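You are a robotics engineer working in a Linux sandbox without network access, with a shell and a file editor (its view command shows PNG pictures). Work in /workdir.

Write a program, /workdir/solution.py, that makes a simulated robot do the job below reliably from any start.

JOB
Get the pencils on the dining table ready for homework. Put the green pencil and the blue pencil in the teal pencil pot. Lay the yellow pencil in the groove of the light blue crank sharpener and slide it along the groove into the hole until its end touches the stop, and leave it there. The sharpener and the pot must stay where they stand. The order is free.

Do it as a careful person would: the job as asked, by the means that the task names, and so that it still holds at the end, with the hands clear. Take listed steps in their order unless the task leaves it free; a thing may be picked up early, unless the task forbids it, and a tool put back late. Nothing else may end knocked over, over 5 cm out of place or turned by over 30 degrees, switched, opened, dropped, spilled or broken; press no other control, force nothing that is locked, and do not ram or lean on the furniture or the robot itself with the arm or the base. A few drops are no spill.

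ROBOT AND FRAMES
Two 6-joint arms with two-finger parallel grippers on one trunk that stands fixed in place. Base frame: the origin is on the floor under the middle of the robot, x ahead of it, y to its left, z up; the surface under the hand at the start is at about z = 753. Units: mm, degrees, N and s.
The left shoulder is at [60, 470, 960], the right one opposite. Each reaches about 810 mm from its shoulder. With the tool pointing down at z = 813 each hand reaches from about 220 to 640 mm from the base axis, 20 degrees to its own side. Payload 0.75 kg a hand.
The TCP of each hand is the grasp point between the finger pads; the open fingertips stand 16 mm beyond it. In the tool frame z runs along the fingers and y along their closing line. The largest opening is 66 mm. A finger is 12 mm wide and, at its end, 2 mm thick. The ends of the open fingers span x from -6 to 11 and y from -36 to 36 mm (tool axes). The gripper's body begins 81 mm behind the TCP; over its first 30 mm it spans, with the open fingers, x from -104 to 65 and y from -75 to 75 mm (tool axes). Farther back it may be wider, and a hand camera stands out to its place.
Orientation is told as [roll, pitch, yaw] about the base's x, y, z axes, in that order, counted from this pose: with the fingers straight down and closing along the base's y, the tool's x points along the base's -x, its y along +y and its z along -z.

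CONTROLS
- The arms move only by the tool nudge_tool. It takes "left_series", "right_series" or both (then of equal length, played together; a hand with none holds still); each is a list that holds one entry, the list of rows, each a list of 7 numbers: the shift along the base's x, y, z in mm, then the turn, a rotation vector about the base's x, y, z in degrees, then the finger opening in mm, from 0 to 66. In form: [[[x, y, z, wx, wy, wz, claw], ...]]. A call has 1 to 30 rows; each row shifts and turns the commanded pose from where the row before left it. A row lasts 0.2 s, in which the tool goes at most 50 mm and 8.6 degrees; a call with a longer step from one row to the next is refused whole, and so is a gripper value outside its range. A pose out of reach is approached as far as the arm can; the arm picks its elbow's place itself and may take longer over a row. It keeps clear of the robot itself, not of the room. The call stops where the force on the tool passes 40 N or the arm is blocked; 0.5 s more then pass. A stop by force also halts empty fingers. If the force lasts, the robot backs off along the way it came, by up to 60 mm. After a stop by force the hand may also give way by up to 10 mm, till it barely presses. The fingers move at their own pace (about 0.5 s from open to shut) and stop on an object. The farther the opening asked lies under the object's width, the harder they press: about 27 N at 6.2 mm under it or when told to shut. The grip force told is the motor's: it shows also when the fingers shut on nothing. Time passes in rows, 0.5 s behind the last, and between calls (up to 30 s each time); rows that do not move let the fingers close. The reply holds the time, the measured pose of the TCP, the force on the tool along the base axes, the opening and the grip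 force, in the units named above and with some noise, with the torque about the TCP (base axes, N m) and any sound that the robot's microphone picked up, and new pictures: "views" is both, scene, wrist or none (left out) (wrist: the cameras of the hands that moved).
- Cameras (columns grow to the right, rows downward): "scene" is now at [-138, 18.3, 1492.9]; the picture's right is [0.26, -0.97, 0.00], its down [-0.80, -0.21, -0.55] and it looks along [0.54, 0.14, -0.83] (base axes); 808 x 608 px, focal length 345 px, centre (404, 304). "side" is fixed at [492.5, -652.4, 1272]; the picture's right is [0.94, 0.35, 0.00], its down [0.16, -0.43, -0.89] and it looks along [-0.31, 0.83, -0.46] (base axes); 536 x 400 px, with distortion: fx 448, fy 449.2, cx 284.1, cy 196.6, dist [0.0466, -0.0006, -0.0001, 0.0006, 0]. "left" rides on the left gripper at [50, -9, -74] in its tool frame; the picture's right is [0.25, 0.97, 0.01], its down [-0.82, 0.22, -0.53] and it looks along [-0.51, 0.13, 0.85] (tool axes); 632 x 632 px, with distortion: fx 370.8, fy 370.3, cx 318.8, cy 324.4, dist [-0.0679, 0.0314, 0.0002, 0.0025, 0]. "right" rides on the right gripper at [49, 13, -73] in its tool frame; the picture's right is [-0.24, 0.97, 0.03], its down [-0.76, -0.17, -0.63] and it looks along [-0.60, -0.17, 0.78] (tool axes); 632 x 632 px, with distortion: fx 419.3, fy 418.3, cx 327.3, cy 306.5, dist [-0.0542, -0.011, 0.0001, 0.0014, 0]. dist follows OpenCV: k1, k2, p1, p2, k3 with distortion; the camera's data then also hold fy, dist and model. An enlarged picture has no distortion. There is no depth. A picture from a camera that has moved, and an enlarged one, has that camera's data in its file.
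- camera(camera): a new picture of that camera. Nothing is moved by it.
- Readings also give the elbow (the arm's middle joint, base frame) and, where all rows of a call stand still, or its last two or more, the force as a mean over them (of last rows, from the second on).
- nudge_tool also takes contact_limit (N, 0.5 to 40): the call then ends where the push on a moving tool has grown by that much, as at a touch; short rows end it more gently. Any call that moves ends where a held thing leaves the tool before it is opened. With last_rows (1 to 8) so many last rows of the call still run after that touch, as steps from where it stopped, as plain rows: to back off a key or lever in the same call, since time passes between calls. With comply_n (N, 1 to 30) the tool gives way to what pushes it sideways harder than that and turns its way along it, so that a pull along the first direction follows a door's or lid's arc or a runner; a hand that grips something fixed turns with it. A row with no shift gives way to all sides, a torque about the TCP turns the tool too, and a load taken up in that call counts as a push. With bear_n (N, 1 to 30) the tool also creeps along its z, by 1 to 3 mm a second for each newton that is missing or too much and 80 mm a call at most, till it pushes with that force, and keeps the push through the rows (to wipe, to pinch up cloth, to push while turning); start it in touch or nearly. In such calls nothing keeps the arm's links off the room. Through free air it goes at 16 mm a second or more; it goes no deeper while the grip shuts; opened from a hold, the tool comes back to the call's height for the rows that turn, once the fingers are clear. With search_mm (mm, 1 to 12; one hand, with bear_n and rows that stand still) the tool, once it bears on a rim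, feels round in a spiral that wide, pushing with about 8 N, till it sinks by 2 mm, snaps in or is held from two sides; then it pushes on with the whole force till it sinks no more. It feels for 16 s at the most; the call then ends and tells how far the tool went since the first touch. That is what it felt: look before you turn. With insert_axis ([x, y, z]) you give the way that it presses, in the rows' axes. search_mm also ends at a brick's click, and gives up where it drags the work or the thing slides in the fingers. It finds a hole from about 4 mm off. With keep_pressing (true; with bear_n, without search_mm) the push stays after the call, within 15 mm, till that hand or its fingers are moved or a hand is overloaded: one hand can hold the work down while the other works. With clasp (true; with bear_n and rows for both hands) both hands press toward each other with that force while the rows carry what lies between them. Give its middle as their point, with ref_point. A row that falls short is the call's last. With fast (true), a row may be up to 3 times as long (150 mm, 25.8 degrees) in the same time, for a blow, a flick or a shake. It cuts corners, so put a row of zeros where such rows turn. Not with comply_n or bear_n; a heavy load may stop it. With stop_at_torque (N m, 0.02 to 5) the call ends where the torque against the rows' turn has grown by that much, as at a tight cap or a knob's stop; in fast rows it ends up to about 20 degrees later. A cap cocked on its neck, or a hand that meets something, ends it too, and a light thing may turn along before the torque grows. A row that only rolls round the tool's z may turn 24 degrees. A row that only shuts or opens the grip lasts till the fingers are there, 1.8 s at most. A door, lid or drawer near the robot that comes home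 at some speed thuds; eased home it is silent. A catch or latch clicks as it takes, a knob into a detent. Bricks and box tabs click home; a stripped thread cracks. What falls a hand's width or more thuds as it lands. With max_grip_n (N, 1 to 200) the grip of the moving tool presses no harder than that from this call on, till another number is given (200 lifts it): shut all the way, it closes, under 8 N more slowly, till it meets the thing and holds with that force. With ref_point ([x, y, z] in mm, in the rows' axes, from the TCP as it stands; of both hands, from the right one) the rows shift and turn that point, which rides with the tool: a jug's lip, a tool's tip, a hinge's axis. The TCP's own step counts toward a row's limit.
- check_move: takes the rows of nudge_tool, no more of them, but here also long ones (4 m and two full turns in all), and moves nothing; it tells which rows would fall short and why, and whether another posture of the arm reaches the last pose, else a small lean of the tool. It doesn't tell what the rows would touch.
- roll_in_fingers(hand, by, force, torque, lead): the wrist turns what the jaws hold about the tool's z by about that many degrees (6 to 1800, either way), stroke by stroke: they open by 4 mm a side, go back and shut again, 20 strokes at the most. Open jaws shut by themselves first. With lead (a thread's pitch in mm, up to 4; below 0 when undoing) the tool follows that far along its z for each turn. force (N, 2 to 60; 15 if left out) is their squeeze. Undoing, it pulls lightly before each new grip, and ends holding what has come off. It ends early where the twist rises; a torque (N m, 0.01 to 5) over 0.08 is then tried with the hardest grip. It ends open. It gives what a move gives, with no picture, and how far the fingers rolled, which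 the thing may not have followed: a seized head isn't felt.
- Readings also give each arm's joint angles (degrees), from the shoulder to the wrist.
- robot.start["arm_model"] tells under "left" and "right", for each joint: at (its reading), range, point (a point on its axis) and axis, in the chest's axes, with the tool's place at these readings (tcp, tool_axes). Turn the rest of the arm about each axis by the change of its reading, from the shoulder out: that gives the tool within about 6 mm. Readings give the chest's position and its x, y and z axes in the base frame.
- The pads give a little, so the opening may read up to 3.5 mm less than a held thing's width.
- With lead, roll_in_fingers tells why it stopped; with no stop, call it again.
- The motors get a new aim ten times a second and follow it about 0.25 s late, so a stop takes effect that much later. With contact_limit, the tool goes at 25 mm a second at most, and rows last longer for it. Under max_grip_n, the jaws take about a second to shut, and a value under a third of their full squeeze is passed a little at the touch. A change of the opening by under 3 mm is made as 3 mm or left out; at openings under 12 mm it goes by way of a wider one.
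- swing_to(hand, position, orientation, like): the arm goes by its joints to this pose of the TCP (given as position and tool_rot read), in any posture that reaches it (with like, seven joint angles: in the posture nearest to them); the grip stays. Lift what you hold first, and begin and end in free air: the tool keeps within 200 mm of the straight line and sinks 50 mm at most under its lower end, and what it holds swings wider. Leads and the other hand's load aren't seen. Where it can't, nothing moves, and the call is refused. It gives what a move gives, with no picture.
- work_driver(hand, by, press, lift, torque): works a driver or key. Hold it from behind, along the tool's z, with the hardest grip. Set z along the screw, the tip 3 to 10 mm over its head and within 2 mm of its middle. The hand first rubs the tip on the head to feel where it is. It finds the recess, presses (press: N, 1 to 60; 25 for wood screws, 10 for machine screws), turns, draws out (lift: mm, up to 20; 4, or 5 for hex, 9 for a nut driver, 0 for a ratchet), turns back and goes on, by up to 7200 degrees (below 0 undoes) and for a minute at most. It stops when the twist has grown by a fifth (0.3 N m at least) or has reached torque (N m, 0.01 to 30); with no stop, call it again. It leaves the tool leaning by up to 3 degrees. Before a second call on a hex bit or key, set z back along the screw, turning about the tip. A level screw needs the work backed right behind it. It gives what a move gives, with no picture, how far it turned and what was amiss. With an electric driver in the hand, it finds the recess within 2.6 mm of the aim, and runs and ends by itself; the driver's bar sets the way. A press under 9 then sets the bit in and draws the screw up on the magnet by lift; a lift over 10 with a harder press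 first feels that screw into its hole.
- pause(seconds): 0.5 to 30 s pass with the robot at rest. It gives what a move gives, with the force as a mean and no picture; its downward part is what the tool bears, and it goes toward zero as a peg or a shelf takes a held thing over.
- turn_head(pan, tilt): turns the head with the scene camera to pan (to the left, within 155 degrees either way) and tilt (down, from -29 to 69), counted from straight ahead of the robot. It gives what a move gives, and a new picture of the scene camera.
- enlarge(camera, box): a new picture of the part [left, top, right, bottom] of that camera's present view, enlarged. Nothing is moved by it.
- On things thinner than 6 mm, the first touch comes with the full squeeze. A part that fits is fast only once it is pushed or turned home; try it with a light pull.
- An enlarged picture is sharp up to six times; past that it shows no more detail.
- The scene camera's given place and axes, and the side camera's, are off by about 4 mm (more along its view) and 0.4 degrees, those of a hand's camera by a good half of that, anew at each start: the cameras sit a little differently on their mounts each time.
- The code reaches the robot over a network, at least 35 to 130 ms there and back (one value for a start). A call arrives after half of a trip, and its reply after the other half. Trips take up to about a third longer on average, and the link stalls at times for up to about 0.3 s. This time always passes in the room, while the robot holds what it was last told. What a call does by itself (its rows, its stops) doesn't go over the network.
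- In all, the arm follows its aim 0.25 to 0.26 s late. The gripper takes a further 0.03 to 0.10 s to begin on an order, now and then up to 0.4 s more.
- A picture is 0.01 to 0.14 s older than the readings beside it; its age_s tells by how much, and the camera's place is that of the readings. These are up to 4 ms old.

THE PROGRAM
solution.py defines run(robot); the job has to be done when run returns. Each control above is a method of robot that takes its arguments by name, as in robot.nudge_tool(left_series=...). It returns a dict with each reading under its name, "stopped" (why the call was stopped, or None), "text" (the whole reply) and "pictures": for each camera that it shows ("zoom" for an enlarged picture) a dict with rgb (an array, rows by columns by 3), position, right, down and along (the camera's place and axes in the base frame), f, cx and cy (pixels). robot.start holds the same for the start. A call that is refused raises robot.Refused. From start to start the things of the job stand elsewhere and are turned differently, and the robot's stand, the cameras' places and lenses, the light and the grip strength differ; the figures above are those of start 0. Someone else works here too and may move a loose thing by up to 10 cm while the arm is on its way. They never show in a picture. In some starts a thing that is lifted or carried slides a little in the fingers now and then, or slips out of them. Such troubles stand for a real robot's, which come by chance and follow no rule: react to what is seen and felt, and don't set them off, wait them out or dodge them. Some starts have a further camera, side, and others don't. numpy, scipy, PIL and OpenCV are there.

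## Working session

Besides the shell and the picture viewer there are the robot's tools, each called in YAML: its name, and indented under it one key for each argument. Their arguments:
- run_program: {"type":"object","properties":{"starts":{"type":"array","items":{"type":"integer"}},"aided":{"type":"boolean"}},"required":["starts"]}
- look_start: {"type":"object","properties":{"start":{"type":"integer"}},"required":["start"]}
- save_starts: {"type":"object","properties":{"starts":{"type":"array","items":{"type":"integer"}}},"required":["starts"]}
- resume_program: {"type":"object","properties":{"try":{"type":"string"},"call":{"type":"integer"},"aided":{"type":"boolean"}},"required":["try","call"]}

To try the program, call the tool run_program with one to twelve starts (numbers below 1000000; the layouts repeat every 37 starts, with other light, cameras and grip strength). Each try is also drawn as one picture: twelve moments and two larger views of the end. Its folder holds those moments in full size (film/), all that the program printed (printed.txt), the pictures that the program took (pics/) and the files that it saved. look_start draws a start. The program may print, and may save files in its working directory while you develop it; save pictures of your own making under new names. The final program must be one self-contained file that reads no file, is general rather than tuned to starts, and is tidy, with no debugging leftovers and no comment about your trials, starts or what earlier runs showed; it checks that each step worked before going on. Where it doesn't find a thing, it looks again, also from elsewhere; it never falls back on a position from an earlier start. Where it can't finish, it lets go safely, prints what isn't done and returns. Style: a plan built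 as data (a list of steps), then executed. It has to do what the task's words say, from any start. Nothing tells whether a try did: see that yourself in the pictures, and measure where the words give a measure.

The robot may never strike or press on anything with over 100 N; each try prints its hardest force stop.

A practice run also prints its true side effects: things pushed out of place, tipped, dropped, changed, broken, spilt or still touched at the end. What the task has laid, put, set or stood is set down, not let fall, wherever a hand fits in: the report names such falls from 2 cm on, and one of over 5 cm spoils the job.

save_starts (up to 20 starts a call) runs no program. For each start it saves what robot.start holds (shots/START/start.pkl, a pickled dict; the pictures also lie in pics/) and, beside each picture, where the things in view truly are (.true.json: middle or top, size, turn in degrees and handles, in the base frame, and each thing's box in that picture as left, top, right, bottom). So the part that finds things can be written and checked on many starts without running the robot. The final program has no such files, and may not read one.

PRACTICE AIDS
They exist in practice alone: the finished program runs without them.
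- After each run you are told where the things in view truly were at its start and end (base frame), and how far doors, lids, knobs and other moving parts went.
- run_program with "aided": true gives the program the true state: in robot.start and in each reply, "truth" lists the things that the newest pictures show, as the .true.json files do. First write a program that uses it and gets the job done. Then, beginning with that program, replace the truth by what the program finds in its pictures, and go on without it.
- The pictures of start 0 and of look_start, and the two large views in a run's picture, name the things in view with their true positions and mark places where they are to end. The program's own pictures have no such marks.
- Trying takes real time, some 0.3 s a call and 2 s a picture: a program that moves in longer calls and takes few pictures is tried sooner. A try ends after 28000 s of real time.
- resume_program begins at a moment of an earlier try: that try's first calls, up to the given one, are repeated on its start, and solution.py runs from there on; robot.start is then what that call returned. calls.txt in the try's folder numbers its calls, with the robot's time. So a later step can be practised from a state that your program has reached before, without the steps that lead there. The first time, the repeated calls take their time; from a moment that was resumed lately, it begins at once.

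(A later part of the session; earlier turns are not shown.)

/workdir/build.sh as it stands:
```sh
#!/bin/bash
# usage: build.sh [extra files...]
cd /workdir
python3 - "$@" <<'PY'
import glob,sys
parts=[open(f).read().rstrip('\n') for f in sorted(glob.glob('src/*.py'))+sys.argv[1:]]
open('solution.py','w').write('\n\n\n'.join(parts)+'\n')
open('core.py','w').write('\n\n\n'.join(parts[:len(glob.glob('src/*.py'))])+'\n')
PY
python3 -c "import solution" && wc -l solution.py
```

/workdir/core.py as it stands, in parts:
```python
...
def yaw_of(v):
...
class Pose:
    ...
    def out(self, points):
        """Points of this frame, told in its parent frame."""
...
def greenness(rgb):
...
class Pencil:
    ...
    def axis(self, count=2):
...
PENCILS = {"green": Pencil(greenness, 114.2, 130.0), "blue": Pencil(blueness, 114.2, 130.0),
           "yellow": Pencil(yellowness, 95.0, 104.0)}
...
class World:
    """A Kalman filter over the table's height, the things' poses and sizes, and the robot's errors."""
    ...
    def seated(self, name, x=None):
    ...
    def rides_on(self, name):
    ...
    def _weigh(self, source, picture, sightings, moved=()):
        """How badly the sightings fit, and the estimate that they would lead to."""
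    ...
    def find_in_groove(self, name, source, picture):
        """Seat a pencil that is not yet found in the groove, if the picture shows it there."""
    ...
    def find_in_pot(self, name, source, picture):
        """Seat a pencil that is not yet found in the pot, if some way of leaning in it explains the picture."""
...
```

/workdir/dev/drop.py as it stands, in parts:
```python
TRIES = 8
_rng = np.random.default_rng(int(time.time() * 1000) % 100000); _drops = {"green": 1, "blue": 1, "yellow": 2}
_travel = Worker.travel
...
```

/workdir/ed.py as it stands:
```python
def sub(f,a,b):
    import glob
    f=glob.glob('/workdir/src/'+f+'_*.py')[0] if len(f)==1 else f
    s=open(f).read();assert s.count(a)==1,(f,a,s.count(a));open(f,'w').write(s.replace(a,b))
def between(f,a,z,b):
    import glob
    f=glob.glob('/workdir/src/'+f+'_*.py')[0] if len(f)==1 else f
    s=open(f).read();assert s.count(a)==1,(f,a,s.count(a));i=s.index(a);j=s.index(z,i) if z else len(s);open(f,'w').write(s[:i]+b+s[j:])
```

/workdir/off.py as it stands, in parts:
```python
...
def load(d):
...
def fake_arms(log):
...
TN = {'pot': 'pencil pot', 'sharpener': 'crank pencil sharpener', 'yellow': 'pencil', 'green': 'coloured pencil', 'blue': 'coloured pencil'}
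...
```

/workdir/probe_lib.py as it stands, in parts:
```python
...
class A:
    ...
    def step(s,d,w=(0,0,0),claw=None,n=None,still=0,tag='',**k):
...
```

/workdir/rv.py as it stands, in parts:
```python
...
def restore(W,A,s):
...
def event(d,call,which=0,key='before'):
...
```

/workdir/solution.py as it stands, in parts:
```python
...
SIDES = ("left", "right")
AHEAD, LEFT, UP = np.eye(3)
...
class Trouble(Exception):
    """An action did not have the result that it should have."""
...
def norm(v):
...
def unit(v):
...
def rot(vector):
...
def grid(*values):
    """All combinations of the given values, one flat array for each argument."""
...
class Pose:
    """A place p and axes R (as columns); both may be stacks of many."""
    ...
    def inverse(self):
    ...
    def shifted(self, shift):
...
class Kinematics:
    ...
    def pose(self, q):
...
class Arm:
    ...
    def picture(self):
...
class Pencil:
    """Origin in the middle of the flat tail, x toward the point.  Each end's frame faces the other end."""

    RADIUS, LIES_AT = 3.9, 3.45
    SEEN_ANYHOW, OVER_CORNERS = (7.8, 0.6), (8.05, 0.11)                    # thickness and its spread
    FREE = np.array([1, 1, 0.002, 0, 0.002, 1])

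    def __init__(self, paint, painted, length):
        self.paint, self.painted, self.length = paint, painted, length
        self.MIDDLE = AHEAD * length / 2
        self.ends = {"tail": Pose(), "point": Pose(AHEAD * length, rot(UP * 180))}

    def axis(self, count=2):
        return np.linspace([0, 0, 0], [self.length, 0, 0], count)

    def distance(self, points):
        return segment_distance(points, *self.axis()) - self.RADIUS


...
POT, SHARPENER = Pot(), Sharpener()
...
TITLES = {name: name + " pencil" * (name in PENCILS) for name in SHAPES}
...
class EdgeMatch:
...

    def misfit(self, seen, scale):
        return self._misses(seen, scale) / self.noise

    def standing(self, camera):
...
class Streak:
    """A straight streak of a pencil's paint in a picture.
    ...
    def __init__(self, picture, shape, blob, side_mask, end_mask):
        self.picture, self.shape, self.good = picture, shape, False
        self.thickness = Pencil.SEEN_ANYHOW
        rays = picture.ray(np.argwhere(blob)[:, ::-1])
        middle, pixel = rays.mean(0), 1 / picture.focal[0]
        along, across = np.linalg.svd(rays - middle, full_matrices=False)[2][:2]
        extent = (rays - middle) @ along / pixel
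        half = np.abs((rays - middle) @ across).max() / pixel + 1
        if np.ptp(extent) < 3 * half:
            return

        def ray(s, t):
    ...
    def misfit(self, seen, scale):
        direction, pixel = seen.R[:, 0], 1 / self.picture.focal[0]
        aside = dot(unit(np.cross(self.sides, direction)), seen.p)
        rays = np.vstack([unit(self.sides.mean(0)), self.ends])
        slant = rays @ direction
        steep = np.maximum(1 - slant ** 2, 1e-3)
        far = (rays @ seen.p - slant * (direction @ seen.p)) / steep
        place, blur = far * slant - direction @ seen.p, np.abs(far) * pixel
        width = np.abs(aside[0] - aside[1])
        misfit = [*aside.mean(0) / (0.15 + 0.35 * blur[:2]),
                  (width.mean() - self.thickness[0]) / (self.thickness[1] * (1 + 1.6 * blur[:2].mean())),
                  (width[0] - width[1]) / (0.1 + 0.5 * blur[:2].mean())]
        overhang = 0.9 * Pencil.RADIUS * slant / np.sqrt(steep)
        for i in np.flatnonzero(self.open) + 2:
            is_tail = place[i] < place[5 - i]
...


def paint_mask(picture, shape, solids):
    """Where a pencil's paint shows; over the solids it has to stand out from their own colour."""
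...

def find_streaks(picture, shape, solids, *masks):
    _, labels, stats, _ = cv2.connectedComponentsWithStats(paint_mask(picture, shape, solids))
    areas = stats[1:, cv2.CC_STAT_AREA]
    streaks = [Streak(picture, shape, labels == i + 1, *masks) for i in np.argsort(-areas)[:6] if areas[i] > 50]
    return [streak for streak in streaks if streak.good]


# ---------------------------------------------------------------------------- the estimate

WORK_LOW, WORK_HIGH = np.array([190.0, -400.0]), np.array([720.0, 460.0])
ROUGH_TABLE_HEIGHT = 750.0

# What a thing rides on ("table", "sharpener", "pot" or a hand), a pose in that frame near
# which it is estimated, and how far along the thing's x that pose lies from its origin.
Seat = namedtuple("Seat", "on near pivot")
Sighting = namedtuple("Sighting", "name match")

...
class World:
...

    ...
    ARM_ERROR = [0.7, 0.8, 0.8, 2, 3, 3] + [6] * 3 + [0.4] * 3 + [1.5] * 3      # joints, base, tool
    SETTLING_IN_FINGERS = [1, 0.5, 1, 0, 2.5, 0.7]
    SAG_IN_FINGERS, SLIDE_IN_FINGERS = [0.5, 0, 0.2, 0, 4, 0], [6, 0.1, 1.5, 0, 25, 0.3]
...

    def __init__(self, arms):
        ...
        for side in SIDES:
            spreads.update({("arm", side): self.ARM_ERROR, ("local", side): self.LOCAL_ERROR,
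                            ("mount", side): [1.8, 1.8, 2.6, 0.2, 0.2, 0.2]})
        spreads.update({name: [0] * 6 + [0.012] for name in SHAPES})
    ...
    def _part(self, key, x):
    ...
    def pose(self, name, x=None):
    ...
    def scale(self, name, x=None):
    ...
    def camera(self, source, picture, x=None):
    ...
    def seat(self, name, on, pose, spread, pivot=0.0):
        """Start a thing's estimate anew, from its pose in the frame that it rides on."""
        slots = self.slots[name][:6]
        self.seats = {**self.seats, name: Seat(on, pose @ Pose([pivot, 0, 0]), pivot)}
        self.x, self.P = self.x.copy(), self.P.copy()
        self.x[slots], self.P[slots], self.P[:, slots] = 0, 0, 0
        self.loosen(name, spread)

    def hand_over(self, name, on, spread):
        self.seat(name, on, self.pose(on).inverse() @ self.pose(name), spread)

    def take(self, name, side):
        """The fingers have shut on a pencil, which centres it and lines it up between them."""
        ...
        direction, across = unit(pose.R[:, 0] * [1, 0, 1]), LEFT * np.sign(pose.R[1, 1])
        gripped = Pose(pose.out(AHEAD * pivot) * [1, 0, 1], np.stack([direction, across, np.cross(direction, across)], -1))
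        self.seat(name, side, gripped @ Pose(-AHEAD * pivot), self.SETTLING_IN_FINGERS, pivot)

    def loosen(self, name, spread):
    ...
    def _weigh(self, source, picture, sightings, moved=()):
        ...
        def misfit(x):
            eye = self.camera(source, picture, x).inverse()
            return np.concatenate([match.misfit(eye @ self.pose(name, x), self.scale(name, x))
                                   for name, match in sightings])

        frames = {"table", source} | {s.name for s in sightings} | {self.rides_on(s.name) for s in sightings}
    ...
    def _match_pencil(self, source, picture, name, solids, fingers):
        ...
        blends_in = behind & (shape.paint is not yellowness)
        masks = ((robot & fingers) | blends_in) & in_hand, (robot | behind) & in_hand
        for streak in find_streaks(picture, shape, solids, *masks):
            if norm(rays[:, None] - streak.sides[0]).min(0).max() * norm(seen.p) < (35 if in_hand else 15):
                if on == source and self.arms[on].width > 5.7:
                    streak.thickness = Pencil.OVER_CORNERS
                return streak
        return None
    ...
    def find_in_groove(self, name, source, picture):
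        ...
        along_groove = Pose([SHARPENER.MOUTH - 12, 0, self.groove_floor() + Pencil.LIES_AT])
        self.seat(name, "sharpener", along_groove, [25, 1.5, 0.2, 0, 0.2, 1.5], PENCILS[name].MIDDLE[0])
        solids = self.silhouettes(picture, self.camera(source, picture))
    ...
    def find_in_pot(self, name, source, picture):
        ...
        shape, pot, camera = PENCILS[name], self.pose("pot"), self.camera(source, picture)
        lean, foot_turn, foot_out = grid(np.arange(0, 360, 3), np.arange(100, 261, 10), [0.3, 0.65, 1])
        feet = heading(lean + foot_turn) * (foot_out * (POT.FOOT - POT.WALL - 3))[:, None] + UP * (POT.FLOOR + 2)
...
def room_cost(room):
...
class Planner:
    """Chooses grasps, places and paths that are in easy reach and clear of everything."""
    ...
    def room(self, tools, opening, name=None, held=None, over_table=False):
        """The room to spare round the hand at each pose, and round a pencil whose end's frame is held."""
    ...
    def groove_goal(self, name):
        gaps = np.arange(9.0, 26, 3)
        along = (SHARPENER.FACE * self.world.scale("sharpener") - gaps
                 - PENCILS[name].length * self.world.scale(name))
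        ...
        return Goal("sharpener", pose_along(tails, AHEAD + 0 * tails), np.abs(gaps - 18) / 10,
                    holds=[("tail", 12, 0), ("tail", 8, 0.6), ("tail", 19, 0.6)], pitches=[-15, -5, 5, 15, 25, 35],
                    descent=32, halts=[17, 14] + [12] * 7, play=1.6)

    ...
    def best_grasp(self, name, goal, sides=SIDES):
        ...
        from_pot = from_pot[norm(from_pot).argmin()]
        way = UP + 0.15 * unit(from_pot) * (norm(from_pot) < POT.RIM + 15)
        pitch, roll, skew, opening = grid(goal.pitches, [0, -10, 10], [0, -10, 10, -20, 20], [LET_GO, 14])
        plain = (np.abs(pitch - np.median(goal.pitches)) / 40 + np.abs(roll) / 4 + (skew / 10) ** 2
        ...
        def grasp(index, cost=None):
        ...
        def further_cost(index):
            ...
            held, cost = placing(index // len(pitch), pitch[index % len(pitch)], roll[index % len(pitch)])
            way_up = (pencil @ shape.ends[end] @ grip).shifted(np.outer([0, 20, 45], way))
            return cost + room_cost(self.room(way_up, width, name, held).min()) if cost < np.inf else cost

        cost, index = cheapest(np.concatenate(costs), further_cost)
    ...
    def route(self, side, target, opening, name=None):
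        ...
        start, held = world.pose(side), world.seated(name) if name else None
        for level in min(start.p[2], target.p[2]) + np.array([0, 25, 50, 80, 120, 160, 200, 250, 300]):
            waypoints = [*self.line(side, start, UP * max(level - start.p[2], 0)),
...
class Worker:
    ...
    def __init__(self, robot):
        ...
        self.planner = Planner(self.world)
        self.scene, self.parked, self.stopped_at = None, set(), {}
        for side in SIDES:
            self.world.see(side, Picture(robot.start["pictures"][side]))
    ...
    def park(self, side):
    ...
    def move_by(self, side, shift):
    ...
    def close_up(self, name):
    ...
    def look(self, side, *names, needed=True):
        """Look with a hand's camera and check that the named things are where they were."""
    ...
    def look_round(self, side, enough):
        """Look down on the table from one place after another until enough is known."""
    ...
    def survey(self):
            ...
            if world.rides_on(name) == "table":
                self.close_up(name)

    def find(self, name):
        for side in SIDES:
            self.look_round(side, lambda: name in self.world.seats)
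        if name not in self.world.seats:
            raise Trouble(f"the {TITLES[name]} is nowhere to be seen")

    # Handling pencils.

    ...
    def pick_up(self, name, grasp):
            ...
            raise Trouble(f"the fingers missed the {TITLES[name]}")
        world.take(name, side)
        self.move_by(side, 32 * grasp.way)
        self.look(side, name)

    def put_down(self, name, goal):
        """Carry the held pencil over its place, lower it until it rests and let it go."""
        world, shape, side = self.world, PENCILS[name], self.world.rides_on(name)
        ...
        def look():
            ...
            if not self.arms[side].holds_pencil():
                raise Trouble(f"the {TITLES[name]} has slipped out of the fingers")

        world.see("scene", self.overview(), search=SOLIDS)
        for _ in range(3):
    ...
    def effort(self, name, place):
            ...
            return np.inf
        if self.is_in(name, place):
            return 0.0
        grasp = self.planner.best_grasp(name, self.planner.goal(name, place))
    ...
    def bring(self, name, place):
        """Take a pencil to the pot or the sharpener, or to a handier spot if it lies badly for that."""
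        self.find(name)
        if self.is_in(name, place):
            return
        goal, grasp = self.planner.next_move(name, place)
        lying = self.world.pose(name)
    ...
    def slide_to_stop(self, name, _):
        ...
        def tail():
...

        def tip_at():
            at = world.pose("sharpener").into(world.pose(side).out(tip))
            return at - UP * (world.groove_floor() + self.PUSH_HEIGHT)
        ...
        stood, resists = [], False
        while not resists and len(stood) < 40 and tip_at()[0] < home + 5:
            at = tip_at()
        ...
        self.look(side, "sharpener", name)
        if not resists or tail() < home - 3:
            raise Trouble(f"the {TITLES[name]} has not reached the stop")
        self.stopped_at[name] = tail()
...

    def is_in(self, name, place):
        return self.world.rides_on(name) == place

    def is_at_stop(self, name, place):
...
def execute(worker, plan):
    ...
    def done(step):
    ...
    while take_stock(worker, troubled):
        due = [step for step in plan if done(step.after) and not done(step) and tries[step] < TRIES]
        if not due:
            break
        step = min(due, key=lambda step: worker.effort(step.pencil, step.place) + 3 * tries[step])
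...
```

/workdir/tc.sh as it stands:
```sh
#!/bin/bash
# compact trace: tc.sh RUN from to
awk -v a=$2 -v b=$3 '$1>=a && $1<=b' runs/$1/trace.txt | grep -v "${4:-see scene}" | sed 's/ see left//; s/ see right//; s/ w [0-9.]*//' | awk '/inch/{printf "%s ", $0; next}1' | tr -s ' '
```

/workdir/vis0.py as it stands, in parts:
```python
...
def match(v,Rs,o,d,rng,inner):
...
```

View /workdir/my/m.png

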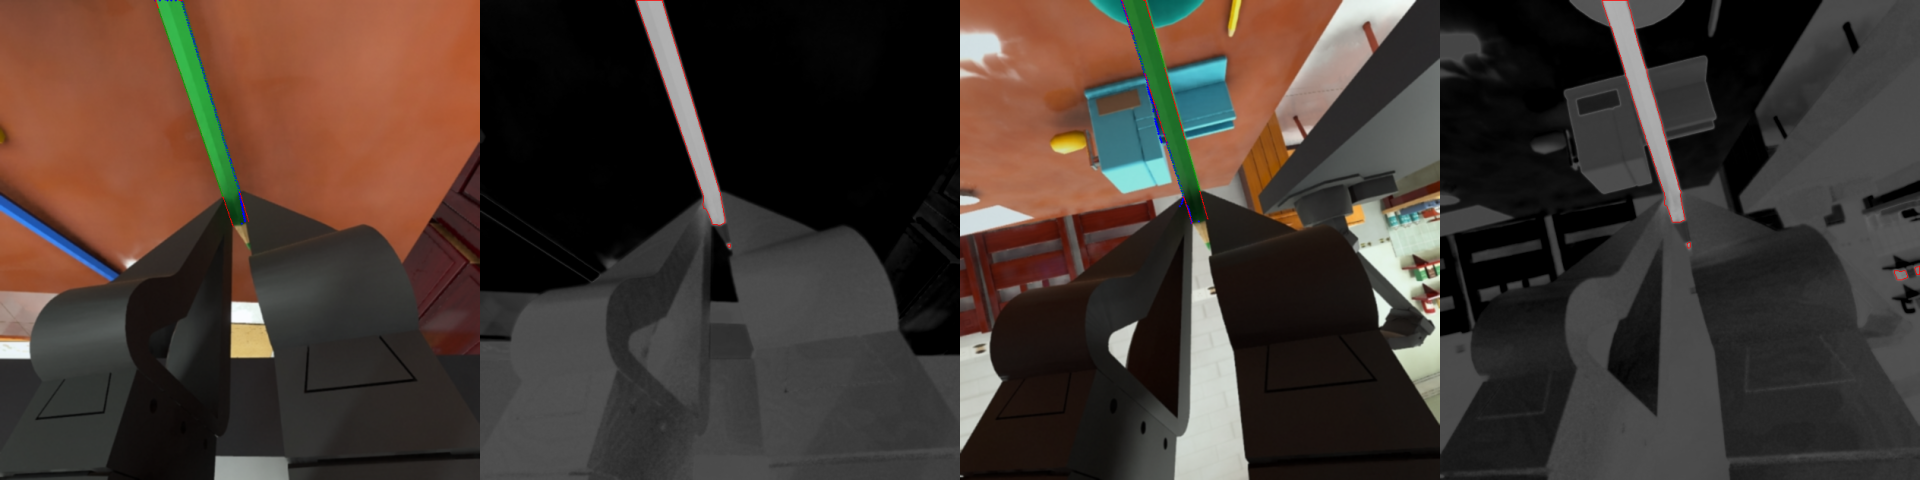

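```bash
cd /workdir && cat > t36.py <<'EOF'
# drops: where let go, where it ended
from rv import *
import glob,re
for d in sorted(sum([glob.glob('runs/'+a+'*') for a in sys.argv[1:]],[])):
    log,ev=load(d);c=ev[-1]['after']['corner'];print(d[5:],'corner',c[0][:2].round(),yaw_of(c[1][:,0]).round())
    for l in open(d+'/trace.txt'):
        m=re.match(r'(\d+) TROUBLE test drop of (\w+)',l)
        if not m: continue
        i,n=int(m[1]),m[2];side='left' if 'left_series' in log[i][1] else 'right';tcp=np.array(log[i-2][2][side+'_position'])
        def near(j,ref):
            ts=[t for t in log[j][2].get('truth') or [] if t['name']==TN[n]]
            return [tuple(int(v) for v in t['centre'])+(int(t['yaw']),) for t in ts]
        j=next(j for j in range(i,len(log)) if log[j][0]=='enlarge')
        print('  ',i,n[0],'tcp',tcp.round(),'->',near(j,tcp))
EOF
python3 t36.py 020; ./tc.sh 020_start45 150 190 | cut -c1-140 | tail -24
```

```text
020_start37 corner [ 247. -186.] -0.0
   28 b tcp [ 332.  -77. 1038.] -> [(411, -106, 756, 126), (311, -28, 756, -43)]
   87 g tcp [419. -53. 976.] -> [(455, -78, 756, 39), (417, 18, 818, 173)]
   155 y tcp [365. 178. 922.] -> [(382, 111, 756, 14)]
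   184 y tcp [344. 120. 921.] -> [(392, 132, 756, 7)]
020_start38 corner [ 297. -284.] 0.0
   27 g tcp [ 465. -211. 1012.] -> [(443, -176, 744, -75), (383, -141, 744, -67)]
   54 b tcp [ 420. -183. 1025.] -> [(443, -176, 744, -75), (373, -155, 744, -58)]
   148 y tcp [374. 189. 791.] -> [(358, 164, 744, 60)]
   176 y tcp [354. 135. 905.] -> [(391, 183, 744, 58)]
020_start41 corner [ 203. -261.] -6.0
   29 b tcp [325.  16. 922.] -> [(355, -188, 749, -151), (303, -39, 753, 31)]
   56 g tcp [ 323. -145. 1023.] -> [(363, -145, 749, -166), (303, -39, 753, 31)]
   190 y tcp [328.  94. 835.] -> [(288, 113, 749, 3)]
   217 y tcp [331. 119. 869.] -> [(373, 118, 799, 3)]
020_start42 corner [ 308. -333.] -6.0
   29 b tcp [ 349. -152.  987.] -> [(442, -235, 758, -104), (374, -198, 758, 97)]
   56 g tcp [ 533. -162. 1010.] -> [(544, -153, 819, -23), (374, -198, 758, 97)]
   117 y tcp [437.  67. 916.] -> [(432, 90, 758, 44)]
   143 y tcp [425.  62. 922.] -> [(480, 190, 758, 45)]
020_start43 corner [ 299. -231.] 2.0
   29 g tcp [ 482. -135. 1024.] -> []
   57 b tcp [339. -37. 970.] -> []
   85 y tcp [378. 211. 885.] -> []
020_start44 corner [ 345. -235.] 4.0
   30 b tcp [348. -49. 974.] -> [(451, -170, 746, 74), (369, -97, 746, 115)]
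   60 g tcp [ 481. -123. 1075.] -> [(470, -45, 746, 146), (369, -97, 746, 115)]
   178 y tcp [460.  77. 913.] -> [(461, 109, 746, 159)]
   245 y tcp [454. 101. 909.] -> [(436, 123, 746, -38)]
020_start45 corner [ 259. -273.] -1.0
   42 b tcp [ 373. -133.  972.] -> [(350, -172, 748, 49), (340, -104, 752, -75)]
   104 g tcp [ 428. -184.  979.] -> [(425, -169, 748, 88), (463, -72, 810, 88)]
   165 y tcp [384. 120. 906.] -> [(434, 394, 748, -138)]
   193 y tcp [356. 146. 869.] -> [(392, 136, 798, -17)]
020_start47 corner [ 361. -260.] 5.0
   27 y tcp [421. 190. 877.] -> [(463, 177, 808, -14)]
   91 g tcp [ 447. -240. 1039.] -> [(624, -134, 8, -104), (382, -16, 758, 125)]
   116 b tcp [397. -24. 981.] -> [(624, -134, 8, -104), (433, -74, 758, 85)]
150 inch [ -1.7 -2.2 -19. ] miss [-0.4 -0.2 0.7] 151 sy tipz 24.2 y [12.1 0.2 23.7]
152 inch [ -0.2 -0.1 -12.9] miss [ 0.6 -0.1 -0.7] 153 sy tipz 10.5 y [11.6 0.8 10.1]
153 lower_to left
154 inch [-0.7 0.1 -6.2] miss [ 0.2 -1. 1.1] 155 inch [-0.2 0.9 -5.2] miss [ 0.1 -0.2 1.3] 156 inch [-0.1 0.2 -1.3] miss [ 0.2 -0.5 1.4] 157
160 y tipz 27.8 y in hand [12.5 -0.1 -0.9] pitch -15.7 yaw 0.1
160 put_down yellow sharpener
165 TROUBLE test drop of yellow at 38/51
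165 let_go
166 survey
172 -> {'green': 'pot', 'blue': 'pot', 'yellow': 'table'}
174 ly tipz 172.0
175 pick_up yellow left tail [12. -0. 0. 5.] o20 c3.2
177 y tipz 45.4 y [10.4 0. 42.4]
178 inch [ -1.1 -1.5 -21.1] miss [-0.2 0.7 0.4] 179 y tipz 24.5 y [11.5 -0.5 21.5]
180 inch [ -0.1 -1.1 -13.2] miss [-0.1 -1. 0. ] 181 y tipz 11.1 y [12.8 0.5 8.1]
181 lower_to left
182 inch [ 0.1 0.8 -6.5] miss [ 0.1 -0.4 0. ] 183 inch [-0.1 0.2 -4.4] miss [-0.7 0.3 1.5] 184 inch [ 0.7 -0.3 -1.5] miss [-0.3 0.1 1.4] 185
188 y tipz 32.8 y in hand [11.1 0.2 -0.8] pitch 8.2 yaw 0.3
188 put_down yellow sharpener
```

```bash
cd /workdir && grep -n "see scene\|-> {" runs/020_start41/trace.txt | awk -F: '{print $2,$3,$4,$5}' | awk '$1>=30&&$1<=37 || $1>=164&&$1<=171 || $1>=288&&$1<=295' ; grep "see scene\|-> {" runs/020_start45/trace.txt | awk '$1>=215&&$1<=235'
```

```text
33  see scene sp    
34  see scene p    
35  see scene s    
35  see scene spGB    
36  see scene pgb    
37  see scene spgb    
37  -> {'green'  'table', 'blue'  'table', 'yellow'  None}
168  see scene sp    
169  see scene sp    
170  see scene s    
170  see scene spY    
171  see scene spy    
171  -> {'green'  None, 'blue'  'pot', 'yellow'  'table'}
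293  see scene sp    
294  see scene sp    
295  see scene s    
295  see scene sp    
295  -> {'green'  None, 'blue'  'pot', 'yellow'  None}
229  see scene sp 
230  see scene p 
231  see scene s 
231  see scene sp 
231  -> {'green': 'pot', 'blue': 'pot', 'yellow': None}
```

```bash
cd /workdir && python3 rv.py -400 020_start41 37 169 295 020_start45 231
```

```text
37 scene ['sharpener', 'pot', 'green', 'blue'] ['sharpener', 'pot', 'green', 'blue'] s(-1.1 1.1 -0.2 |0.1) p(-0.5 1.4 -0.2) g(-0.6 1.0 0.2 |0.0) b(1.6 0.7 -3.8 |-1.3)
169 scene ['sharpener', 'pot'] ['sharpener', 'pot'] s(-3.7 2.9 -0.8 |0.3) p(-2.7 2.5 -0.8)
295 scene ['sharpener'] ['sharpener'] s(-4.1 2.9 -1.0 |0.5) p(-2.6 2.7 -1.0) b(3.2 9.9 0.1 |-174.2)
231 scene ['sharpener'] ['sharpener'] s(6.9 1.2 -3.3 |0.2) p(7.5 0.4 -3.3) g(13.8 0.1 -1.2 |179.8) b(18.2 -0.3 -4.0 |27.5)
```

View /workdir/my/m.png

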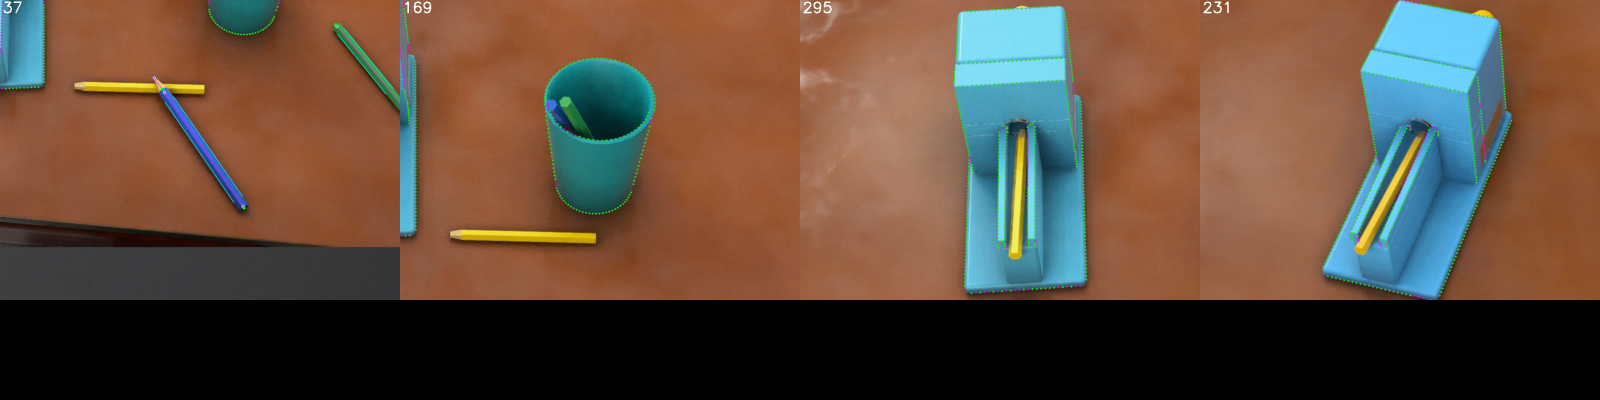

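```bash
cd /workdir && cat > t37.py <<'EOF'
from rv import *
def trace_locals(code,fn):
    rec=[]
    def tr(frame,ev,arg):
        if frame.f_code is code:
            def loc(f,ev,arg):
                if ev=='return': rec.append((dict(f.f_locals),arg))
                return loc
            return loc
    sys.settrace(tr);fn();sys.settrace(None);return rec
if __name__=='__main__':
  W,e,p,log=event('runs/020_start41',169,0,'after')
  for n in ('green','blue'):
    L=trace_locals(World.find_in_pot.__code__,lambda:W.find_in_pot(n,'scene',p))[0][0];b=L['best']
    print(n,L['hits'][b],L['misses'][b],L['lit'][b].sum(),L['lean'][b],L['foot_turn'][b],(L['paint'][b]*L['shown'][b]).round(1)[20:])
  g=greenness(p.rgb);k=p.size[0]/400
  print([round(float(g[int(y*k),int(x*k)]),2) for x,y in np.linspace((566-400,102),(588-400,138),8)],'pot',g[int(170*k),int(200*k)],g[int(80*k),int(200*k)])
  for r,c in (('41',295),('45',231)):
    W,e,p,log=event('runs/020_start'+r,c,0,'after')
    for L,ret in trace_locals(World._weigh.__code__,lambda:W.find_in_groove('yellow','scene',p)):
        if 'now' in L: print(r,ret[0],L['now'],L['sightings'][0].match.open,L['sightings'][0].match.wood,ret[1][0][W.slots['yellow']])
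EOF
python3 t37.py
```

```text
green 19.375751 7 17 78.0 260.0 [1.  1.  1.  1.  1.  1.  0.9 0.8 0.5 0.1 0.  0.  0.  0.  0.  0.  0.  0.  0.  0.  0.  0. ]
blue 18.9952 0 17 108.0 260.0 [0.5 0.7 0.8 0.9 1.  1.  1.  1.  1.  1.  1.  1.  1.  1.  1.  1.  1.  0.9 0.8 0.5 0.2 0. ]
[0.41, 0.47, 0.47, 0.45, 0.45, 0.44, 0.35, 0.33] pot 0.008132246 -0.03192222
41 62.32296616861419 [-0.5  -0.23  1.14 -7.69 -0.04] [ True  True] [-0.42 -0.24] [ 3.44 -1.65 -0.    0.    0.01 -1.14  0.  ]
45 124.49646371223137 [ -0.6   -0.01  -0.31 -11.09   0.02] [ True  True] [-0.53 -0.31] [ 2.7  -0.56 -0.    0.    0.03 -1.54  0.  ]
```

```bash
cd /workdir && cat > t38.py <<'EOF'
# lateral offset of the yellow point during pushes
from rv import *
import glob
for d in sorted(sum([glob.glob('runs/'+a+'*') for a in sys.argv[1:]],[])):
    log,ev=load(d);A=fake_arms(log);W=World(A);out=[]
    for e in ev:
        restore(W,A,e['after'])
        if W.rides_on('yellow')!='sharpener' or e['source']=='scene' or A[e['source']].width>2 or 'yellow' not in e['found']: continue
        t,p=W.seated('yellow').out(PENCILS['yellow'].axis());out.append((p[0],p[1],t[1]))
    if not out: continue
    o=np.array(out);idx=sorted({0,int(np.abs(o[:,0]-4).argmin()),int(np.abs(o[:,0]-12).argmin()),int(np.abs(o[:,0]-19).argmin()),len(o)-1})
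    print(d[5:].replace('_start',' '),' '.join('%.0f:%+.1f'%tuple(o[i,:2]) for i in idx),'tail %+.1f'%o[-1,2])
EOF
python3 t38.py 017 018 019 020
```

```text
017 0 -5:-0.3 6:-0.3 13:-0.3 18:-0.1 28:+0.0 tail -0.0
017 1 -6:-1.6 2:-1.9 13:-2.1 14:-1.9 14:-1.9 tail -1.2
017 11 -6:-0.3 5:-0.2 11:-0.3 21:-0.1 28:-0.2 tail -0.2
017 8 -5:-0.1 1:+0.3 13:+0.3 20:+0.3 28:+0.3 tail +0.3
017 9 -4:+1.0 6:+0.8 12:+0.9 17:+0.9 28:+1.0 tail +1.0
018 1 -5:-1.0 4:-1.1 10:-1.1 22:-1.1 28:-1.0 tail -1.0
018 10 -4:-0.1 5:-0.2 11:-0.1 17:+0.1 28:+0.3 tail +0.2
018 12 -2:-0.5 2:-0.1 13:-0.2 19:-0.2 28:-0.1 tail -0.0
018 4 -4:-0.4 2:-0.7 8:-0.7 21:-0.4 28:-0.2 tail -0.1
018 5 -3:-0.7 3:+0.0 15:+0.0 20:+0.1 28:+0.2 tail +0.1
018 9 -4:-0.2 6:-0.4 12:-0.6 18:-0.7 28:-0.8 tail -0.8
019 13 -5:-1.0 7:-0.2 12:-0.4 18:-0.4 28:-0.2 tail -0.1
019 14 -3:-0.8 6:-0.5 10:-0.5 21:-0.3 28:-0.1 tail -0.1
019 15 -5:-1.6 7:-1.2 14:-1.0 20:-1.2 28:-1.2 tail -1.0
019 16 -5:-1.9 6:-1.9 12:-2.0 17:-2.0 28:-2.1 tail -2.1
019 17 -7:+1.6 4:+0.8 10:+0.7 16:+1.0 28:+1.0 tail +1.0
019 18 -6:-1.0 7:-1.4 13:-1.3 19:-1.3 28:-1.1 tail -1.1
019 19 -4:-0.5 7:-0.1 13:+0.0 20:+0.2 28:+0.3 tail +0.3
019 39 -4:+1.1 6:+1.2 12:+1.2 18:+1.2 29:+1.1 tail +1.6
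019 4 -5:-2.1 1:-1.6 13:-1.3 20:-1.4 28:-1.4 tail -1.3
019 40 -4:-0.7 7:-0.7 14:-0.6 20:-0.5 28:-0.6 tail -0.5
019 6 -3:+1.2 2:+2.2 15:+1.5 21:+1.6 28:+1.8 tail +1.7
019 7 -10:-0.7 6:-0.1 11:-0.0 22:+0.1 28:+0.1 tail +0.0
020 37 -5:+0.5 1:+0.6 13:+0.6 19:+0.6 28:+0.6 tail +0.5
020 38 -4:-0.6 2:-1.5 14:-0.4 19:-0.1 28:+0.4 tail +0.3
020 41 -10:-2.6 2:-3.8 13:-3.3 12:-3.4 12:-3.3 tail +1.3
020 42 -3:-0.2 6:+0.2 11:+0.2 18:+0.3 28:+0.4 tail +0.3
020 43 -3:-0.4 1:-0.6 14:-0.8 20:-0.9 28:-1.1 tail -1.0
020 44 -4:+0.7 5:+0.8 11:+0.8 18:+0.8 28:+0.9 tail +0.7
020 45 -14:-2.0 2:-3.2 12:-3.3 tail +2.9
020 47 -6:-0.3 5:-0.5 10:-0.5 17:-0.6 28:-0.6 tail -0.6
```

```bash
cd /workdir && cp -r src my/src_020 && cat > e7.py <<'EOF'
from ed import *
# girth state
sub('c','''    SEEN_ANYHOW, OVER_CORNERS = (7.8, 0.6), (8.05, 0.11)                    # thickness and its spread
''','')
sub('d','''        self.thickness = Pencil.SEEN_ANYHOW
''','')
sub('d','''    def misfit(self, seen, scale):
        direction, pixel = seen.R[:, 0], 1 / self.picture.focal[0]
''','''    def misfit(self, seen, scale, girth=None):
        """A six-sided pencil looks thicker from some sides; girth is that excess, where it is known."""
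        direction, pixel = seen.R[:, 0], 1 / self.picture.focal[0]
''')
between('d','''        width = np.abs(aside[0] - aside[1])
''','''        overhang =''','''        excess = np.abs(aside[0] - aside[1]) - 2 * Pencil.RADIUS - (girth or 0)
        spread = (0.6 if girth is None else 0.1) * (1 + 1.6 * blur[:2].mean())
        misfit = [*aside.mean(0) / (0.15 + 0.35 * blur[:2]), excess.mean() / spread,
                  0.4 * (excess[0] - excess[1]) / spread]
''')
sub('e','''("mount", side): [1.8, 1.8, 2.6, 0.2, 0.2, 0.2]})''','''("mount", side): [1.8, 1.8, 2.6, 0.2, 0.2, 0.2], ("girth", side): [0]})''')
sub('e','''        slots = self.slots[name][:6]
        self.seats = {**self.seats, name: Seat(on, pose @ Pose([pivot, 0, 0]), pivot)}
        self.x, self.P = self.x.copy(), self.P.copy()
        self.x[slots], self.P[slots], self.P[:, slots] = 0, 0, 0
        self.loosen(name, spread)
''','''        self.seats = {**self.seats, name: Seat(on, pose @ Pose([pivot, 0, 0]), pivot)}
        self._reset(name, spread)

    def _reset(self, key, spread):
        slots = self.slots[key][:6]
        self.x, self.P = self.x.copy(), self.P.copy()
        self.x[slots], self.P[slots], self.P[:, slots] = 0, 0, 0
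        self.loosen(key, spread)
''')
sub('e','''        gripped = Pose(pose.out(AHEAD * pivot) * [1, 0, 1], np.stack([direction, across, np.cross(direction, across)], -1))
        self.seat(name, side, gripped @ Pose(-AHEAD * pivot), self.SETTLING_IN_FINGERS, pivot)
''','''        axes = np.stack([direction, across, np.cross(direction, across)], -1)
        gripped = Pose(pose.out(AHEAD * pivot) * [1, 0, 1], axes)
        self.seat(name, side, gripped @ Pose(-AHEAD * pivot), self.SETTLING_IN_FINGERS, pivot)
        self._reset(("girth", side), 0.4)
''')
sub('e','SETTLING_IN_FINGERS = [1, 0.5, 1, 0, 2.5, 0.7]','SETTLING_IN_FINGERS = [1, 0.5, 1, 0, 1.5, 0.7]')
sub('e','''            eye = self.camera(source, picture, x).inverse()
            return np.concatenate([match.misfit(eye @ self.pose(name, x), self.scale(name, x))
                                   for name, match in sightings])
''','''            eye, parts = self.camera(source, picture, x).inverse(), []
            for name, match in sightings:
                girth = self._part(("girth", source), x) if self.rides_on(name) == source else []
                parts.append(match.misfit(eye @ self.pose(name, x), self.scale(name, x), *girth))
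            return np.concatenate(parts)
''')
sub('e','''                if on == source and self.arms[on].width > 5.7:
                    streak.thickness = Pencil.OVER_CORNERS
''','')
sub('e','''masks = ((robot & fingers) | blends_in) & in_hand, (robot | behind) & in_hand''',
'''masks = ((robot & fingers) | blends_in) & in_hand, robot & (in_hand and on != source)''')
sub('e','''grid(np.arange(0, 360, 3), np.arange(100, 261, 10), [0.3, 0.65, 1])''','''grid(np.arange(0, 360, 3), np.arange(48, 313, 12), [0.3, 0.65, 1])''')
sub('e','''[25, 1.5, 0.2, 0, 0.2, 1.5]''','''[25, 2, 0.2, 0, 0.2, 2.5]''')
# merging
between('d','def find_streaks(',None,'''def find_streaks(picture, shape, solids, *masks):
    """Streaks from the largest blobs of paint, each joined with the pieces that lie in line with it."""
    _, labels, stats, _ = cv2.connectedComponentsWithStats(paint_mask(picture, shape, solids))
    areas = stats[1:, cv2.CC_STAT_AREA]
    blobs, streaks = [labels == i + 1 for i in np.argsort(-areas)[:6] if areas[i] > 50], []
    for index, blob in enumerate(blobs):
        pixels = np.argwhere(blob)
        axes = np.linalg.eigh(np.cov(pixels.T))[1]
        half, reach = np.abs((pixels - pixels.mean(0)) @ axes).max(0)
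        for piece in blobs[index + 1:]:
            aside, along = np.abs((np.argwhere(piece) - pixels.mean(0)) @ axes).T
            if len(along) > 3 * half ** 2 and aside.max() < 1.3 * half + 1 and along.min() < reach + 4 * half:
                blob = blob | piece
        streaks.append(Streak(picture, shape, blob, *masks))
    return [streak for streak in streaks if streak.good]
''')
# planner
sub('f','''holds=[("tail", 12, 0), ("tail", 8, 0.6), ("tail", 19, 0.6)], pitches=[-15, -5, 5, 15, 25, 35],
                    descent=32, halts=[17, 14] + [12] * 7, play=1.6)''','''holds=[("tail", 12, 0), ("tail", 8, 0.6), ("tail", 2 if in_groove else 19, 0.6)],
                    pitches=[-15, -5, 5, 15, 25, 35], descent=32, halts=[17, 14] + [12] * 7, play=1.4)''')
sub('f','''        gaps = np.arange(9.0, 26, 3)
''','''        gaps, in_groove = np.arange(9.0, 26, 3), self.world.rides_on(name) == "sharpener"
''')
sub('f','''        way = UP + 0.15 * unit(from_pot) * (norm(from_pot) < POT.RIM + 15)
''','''        way = (UP + 0.15 * unit(from_pot) * (norm(from_pot) < POT.RIM + 15)
               - 0.4 * world.pose("sharpener").R[:, 0] * (world.rides_on(name) == "sharpener"))
''')
sub('f','''            way_up = (pencil @ shape.ends[end] @ grip).shifted(np.outer([0, 20, 45], way))
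            return cost + room_cost(self.room(way_up, width, name, held).min()) if cost < np.inf else cost
''','''            if cost == np.inf:
                return cost
            tool = pencil @ shape.ends[end] @ grip
            lifting = self.room(tool.shifted(np.outer([20, 45], way)), width, name, held)
            return cost + room_cost(min(self.room(tool, width, name), *lifting))
''')
sub('f','''        for level in min(start.p[2], target.p[2]) + np.array([0, 25, 50, 80, 120, 160, 200, 250, 300]):''',
'''        for level in min(start.p[2], target.p[2]) + np.arange(0, 301, 20):''')
# worker
sub('g','''        self.scene, self.parked, self.stopped_at = None, set(), {}
''','''        self.scene, self.parked = None, set()
        self.askew, self.stopped_at = set(), {}
''')
between('g','''                self.close_up(name)

    def find(self, name):''','''    # Handling pencils.''','''                self.close_up(name)
        for side in SIDES:
            self.look_round(side, lambda: all(name in world.seats for name in PENCILS))
            self.park(side)

''')
sub('g','''        world.take(name, side)
        self.move_by(side, 32 * grasp.way)
''','''        world.take(name, side)
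        self.askew.discard(name)
        self.look(side)
        self.move_by(side, 32 * grasp.way)
        world.loosen(name, World.SAG_IN_FINGERS)
''')
sub('g','''                raise Trouble(f"the {TITLES[name]} has slipped out of the fingers")
''','''                raise Trouble(f"the {TITLES[name]} has slipped out of the fingers")
            self.close_up(name)
''')
sub('g','''            look()
            self.close_up(name)
''','''            look()
''')
sub('g','''        if name not in self.world.seats:
            return np.inf
        if self.is_in(name, place):
            return 0.0''','''        if self.is_in(name, place):
            return 0.0''')
sub('g','''        self.find(name)
        if self.is_in(name, place):
            return
''','')
sub('g','''        while not resists and len(stood) < 40 and tip_at()[0] < home + 5:''','''        while not resists and not misses_hole() and len(stood) < 40 and tip_at()[0] < home + 5:''')
sub('g','''        def tip_at():
''','''        def misses_hole():
            point = world.seated(name).out(AHEAD * shape.length)
            return point[0] < SHARPENER.FACE + 2 and abs(point[1]) > 2.7

        def tip_at():
''')
sub('g','''        if not resists or tail() < home - 3:
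''','''        if misses_hole() or (resists and tail() < SHARPENER.MOUTH - 6):
            self.askew.add(name)
            raise Trouble(f"the {TITLES[name]} is not in line with the hole")
        if not resists or tail() < home - 3:
''')
sub('g','''    def is_in(self, name, place):
        return self.world.rides_on(name) == place
''','''    def is_found(self, name):
        return name in self.world.seats

    def is_in(self, name, place):
        return self.world.rides_on(name) == place and name not in self.askew
''')
sub('h','''        due = [step for step in plan if done(step.after) and not done(step) and tries[step] < TRIES]
''','''        due = [step for step in plan
               if worker.is_found(step.pencil) and done(step.after) and not done(step) and tries[step] < TRIES]
''')
EOF
python3 e7.py && cat > dev/askew.py <<'EOF'
_gg = Planner.groove_goal; _sk = [1]
def groove_goal(self, name):
    g = _gg(self, name)
    if _sk[0] and self.world.rides_on(name) == "sharpener": _sk[0] = 0
    if _sk[0]:
        g = g._replace(places=g.places @ Pose([0, -1.5, 0], rot(UP * 2.6)))
    return g
Planner.groove_goal = groove_goal
EOF
./build.sh dev/record.py dev/hook.py dev/drop.py dev/askew.py && sed -i 's/"yellow": 2}/"yellow": 1}/' solution.py
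```

```text
1874 solution.py
```

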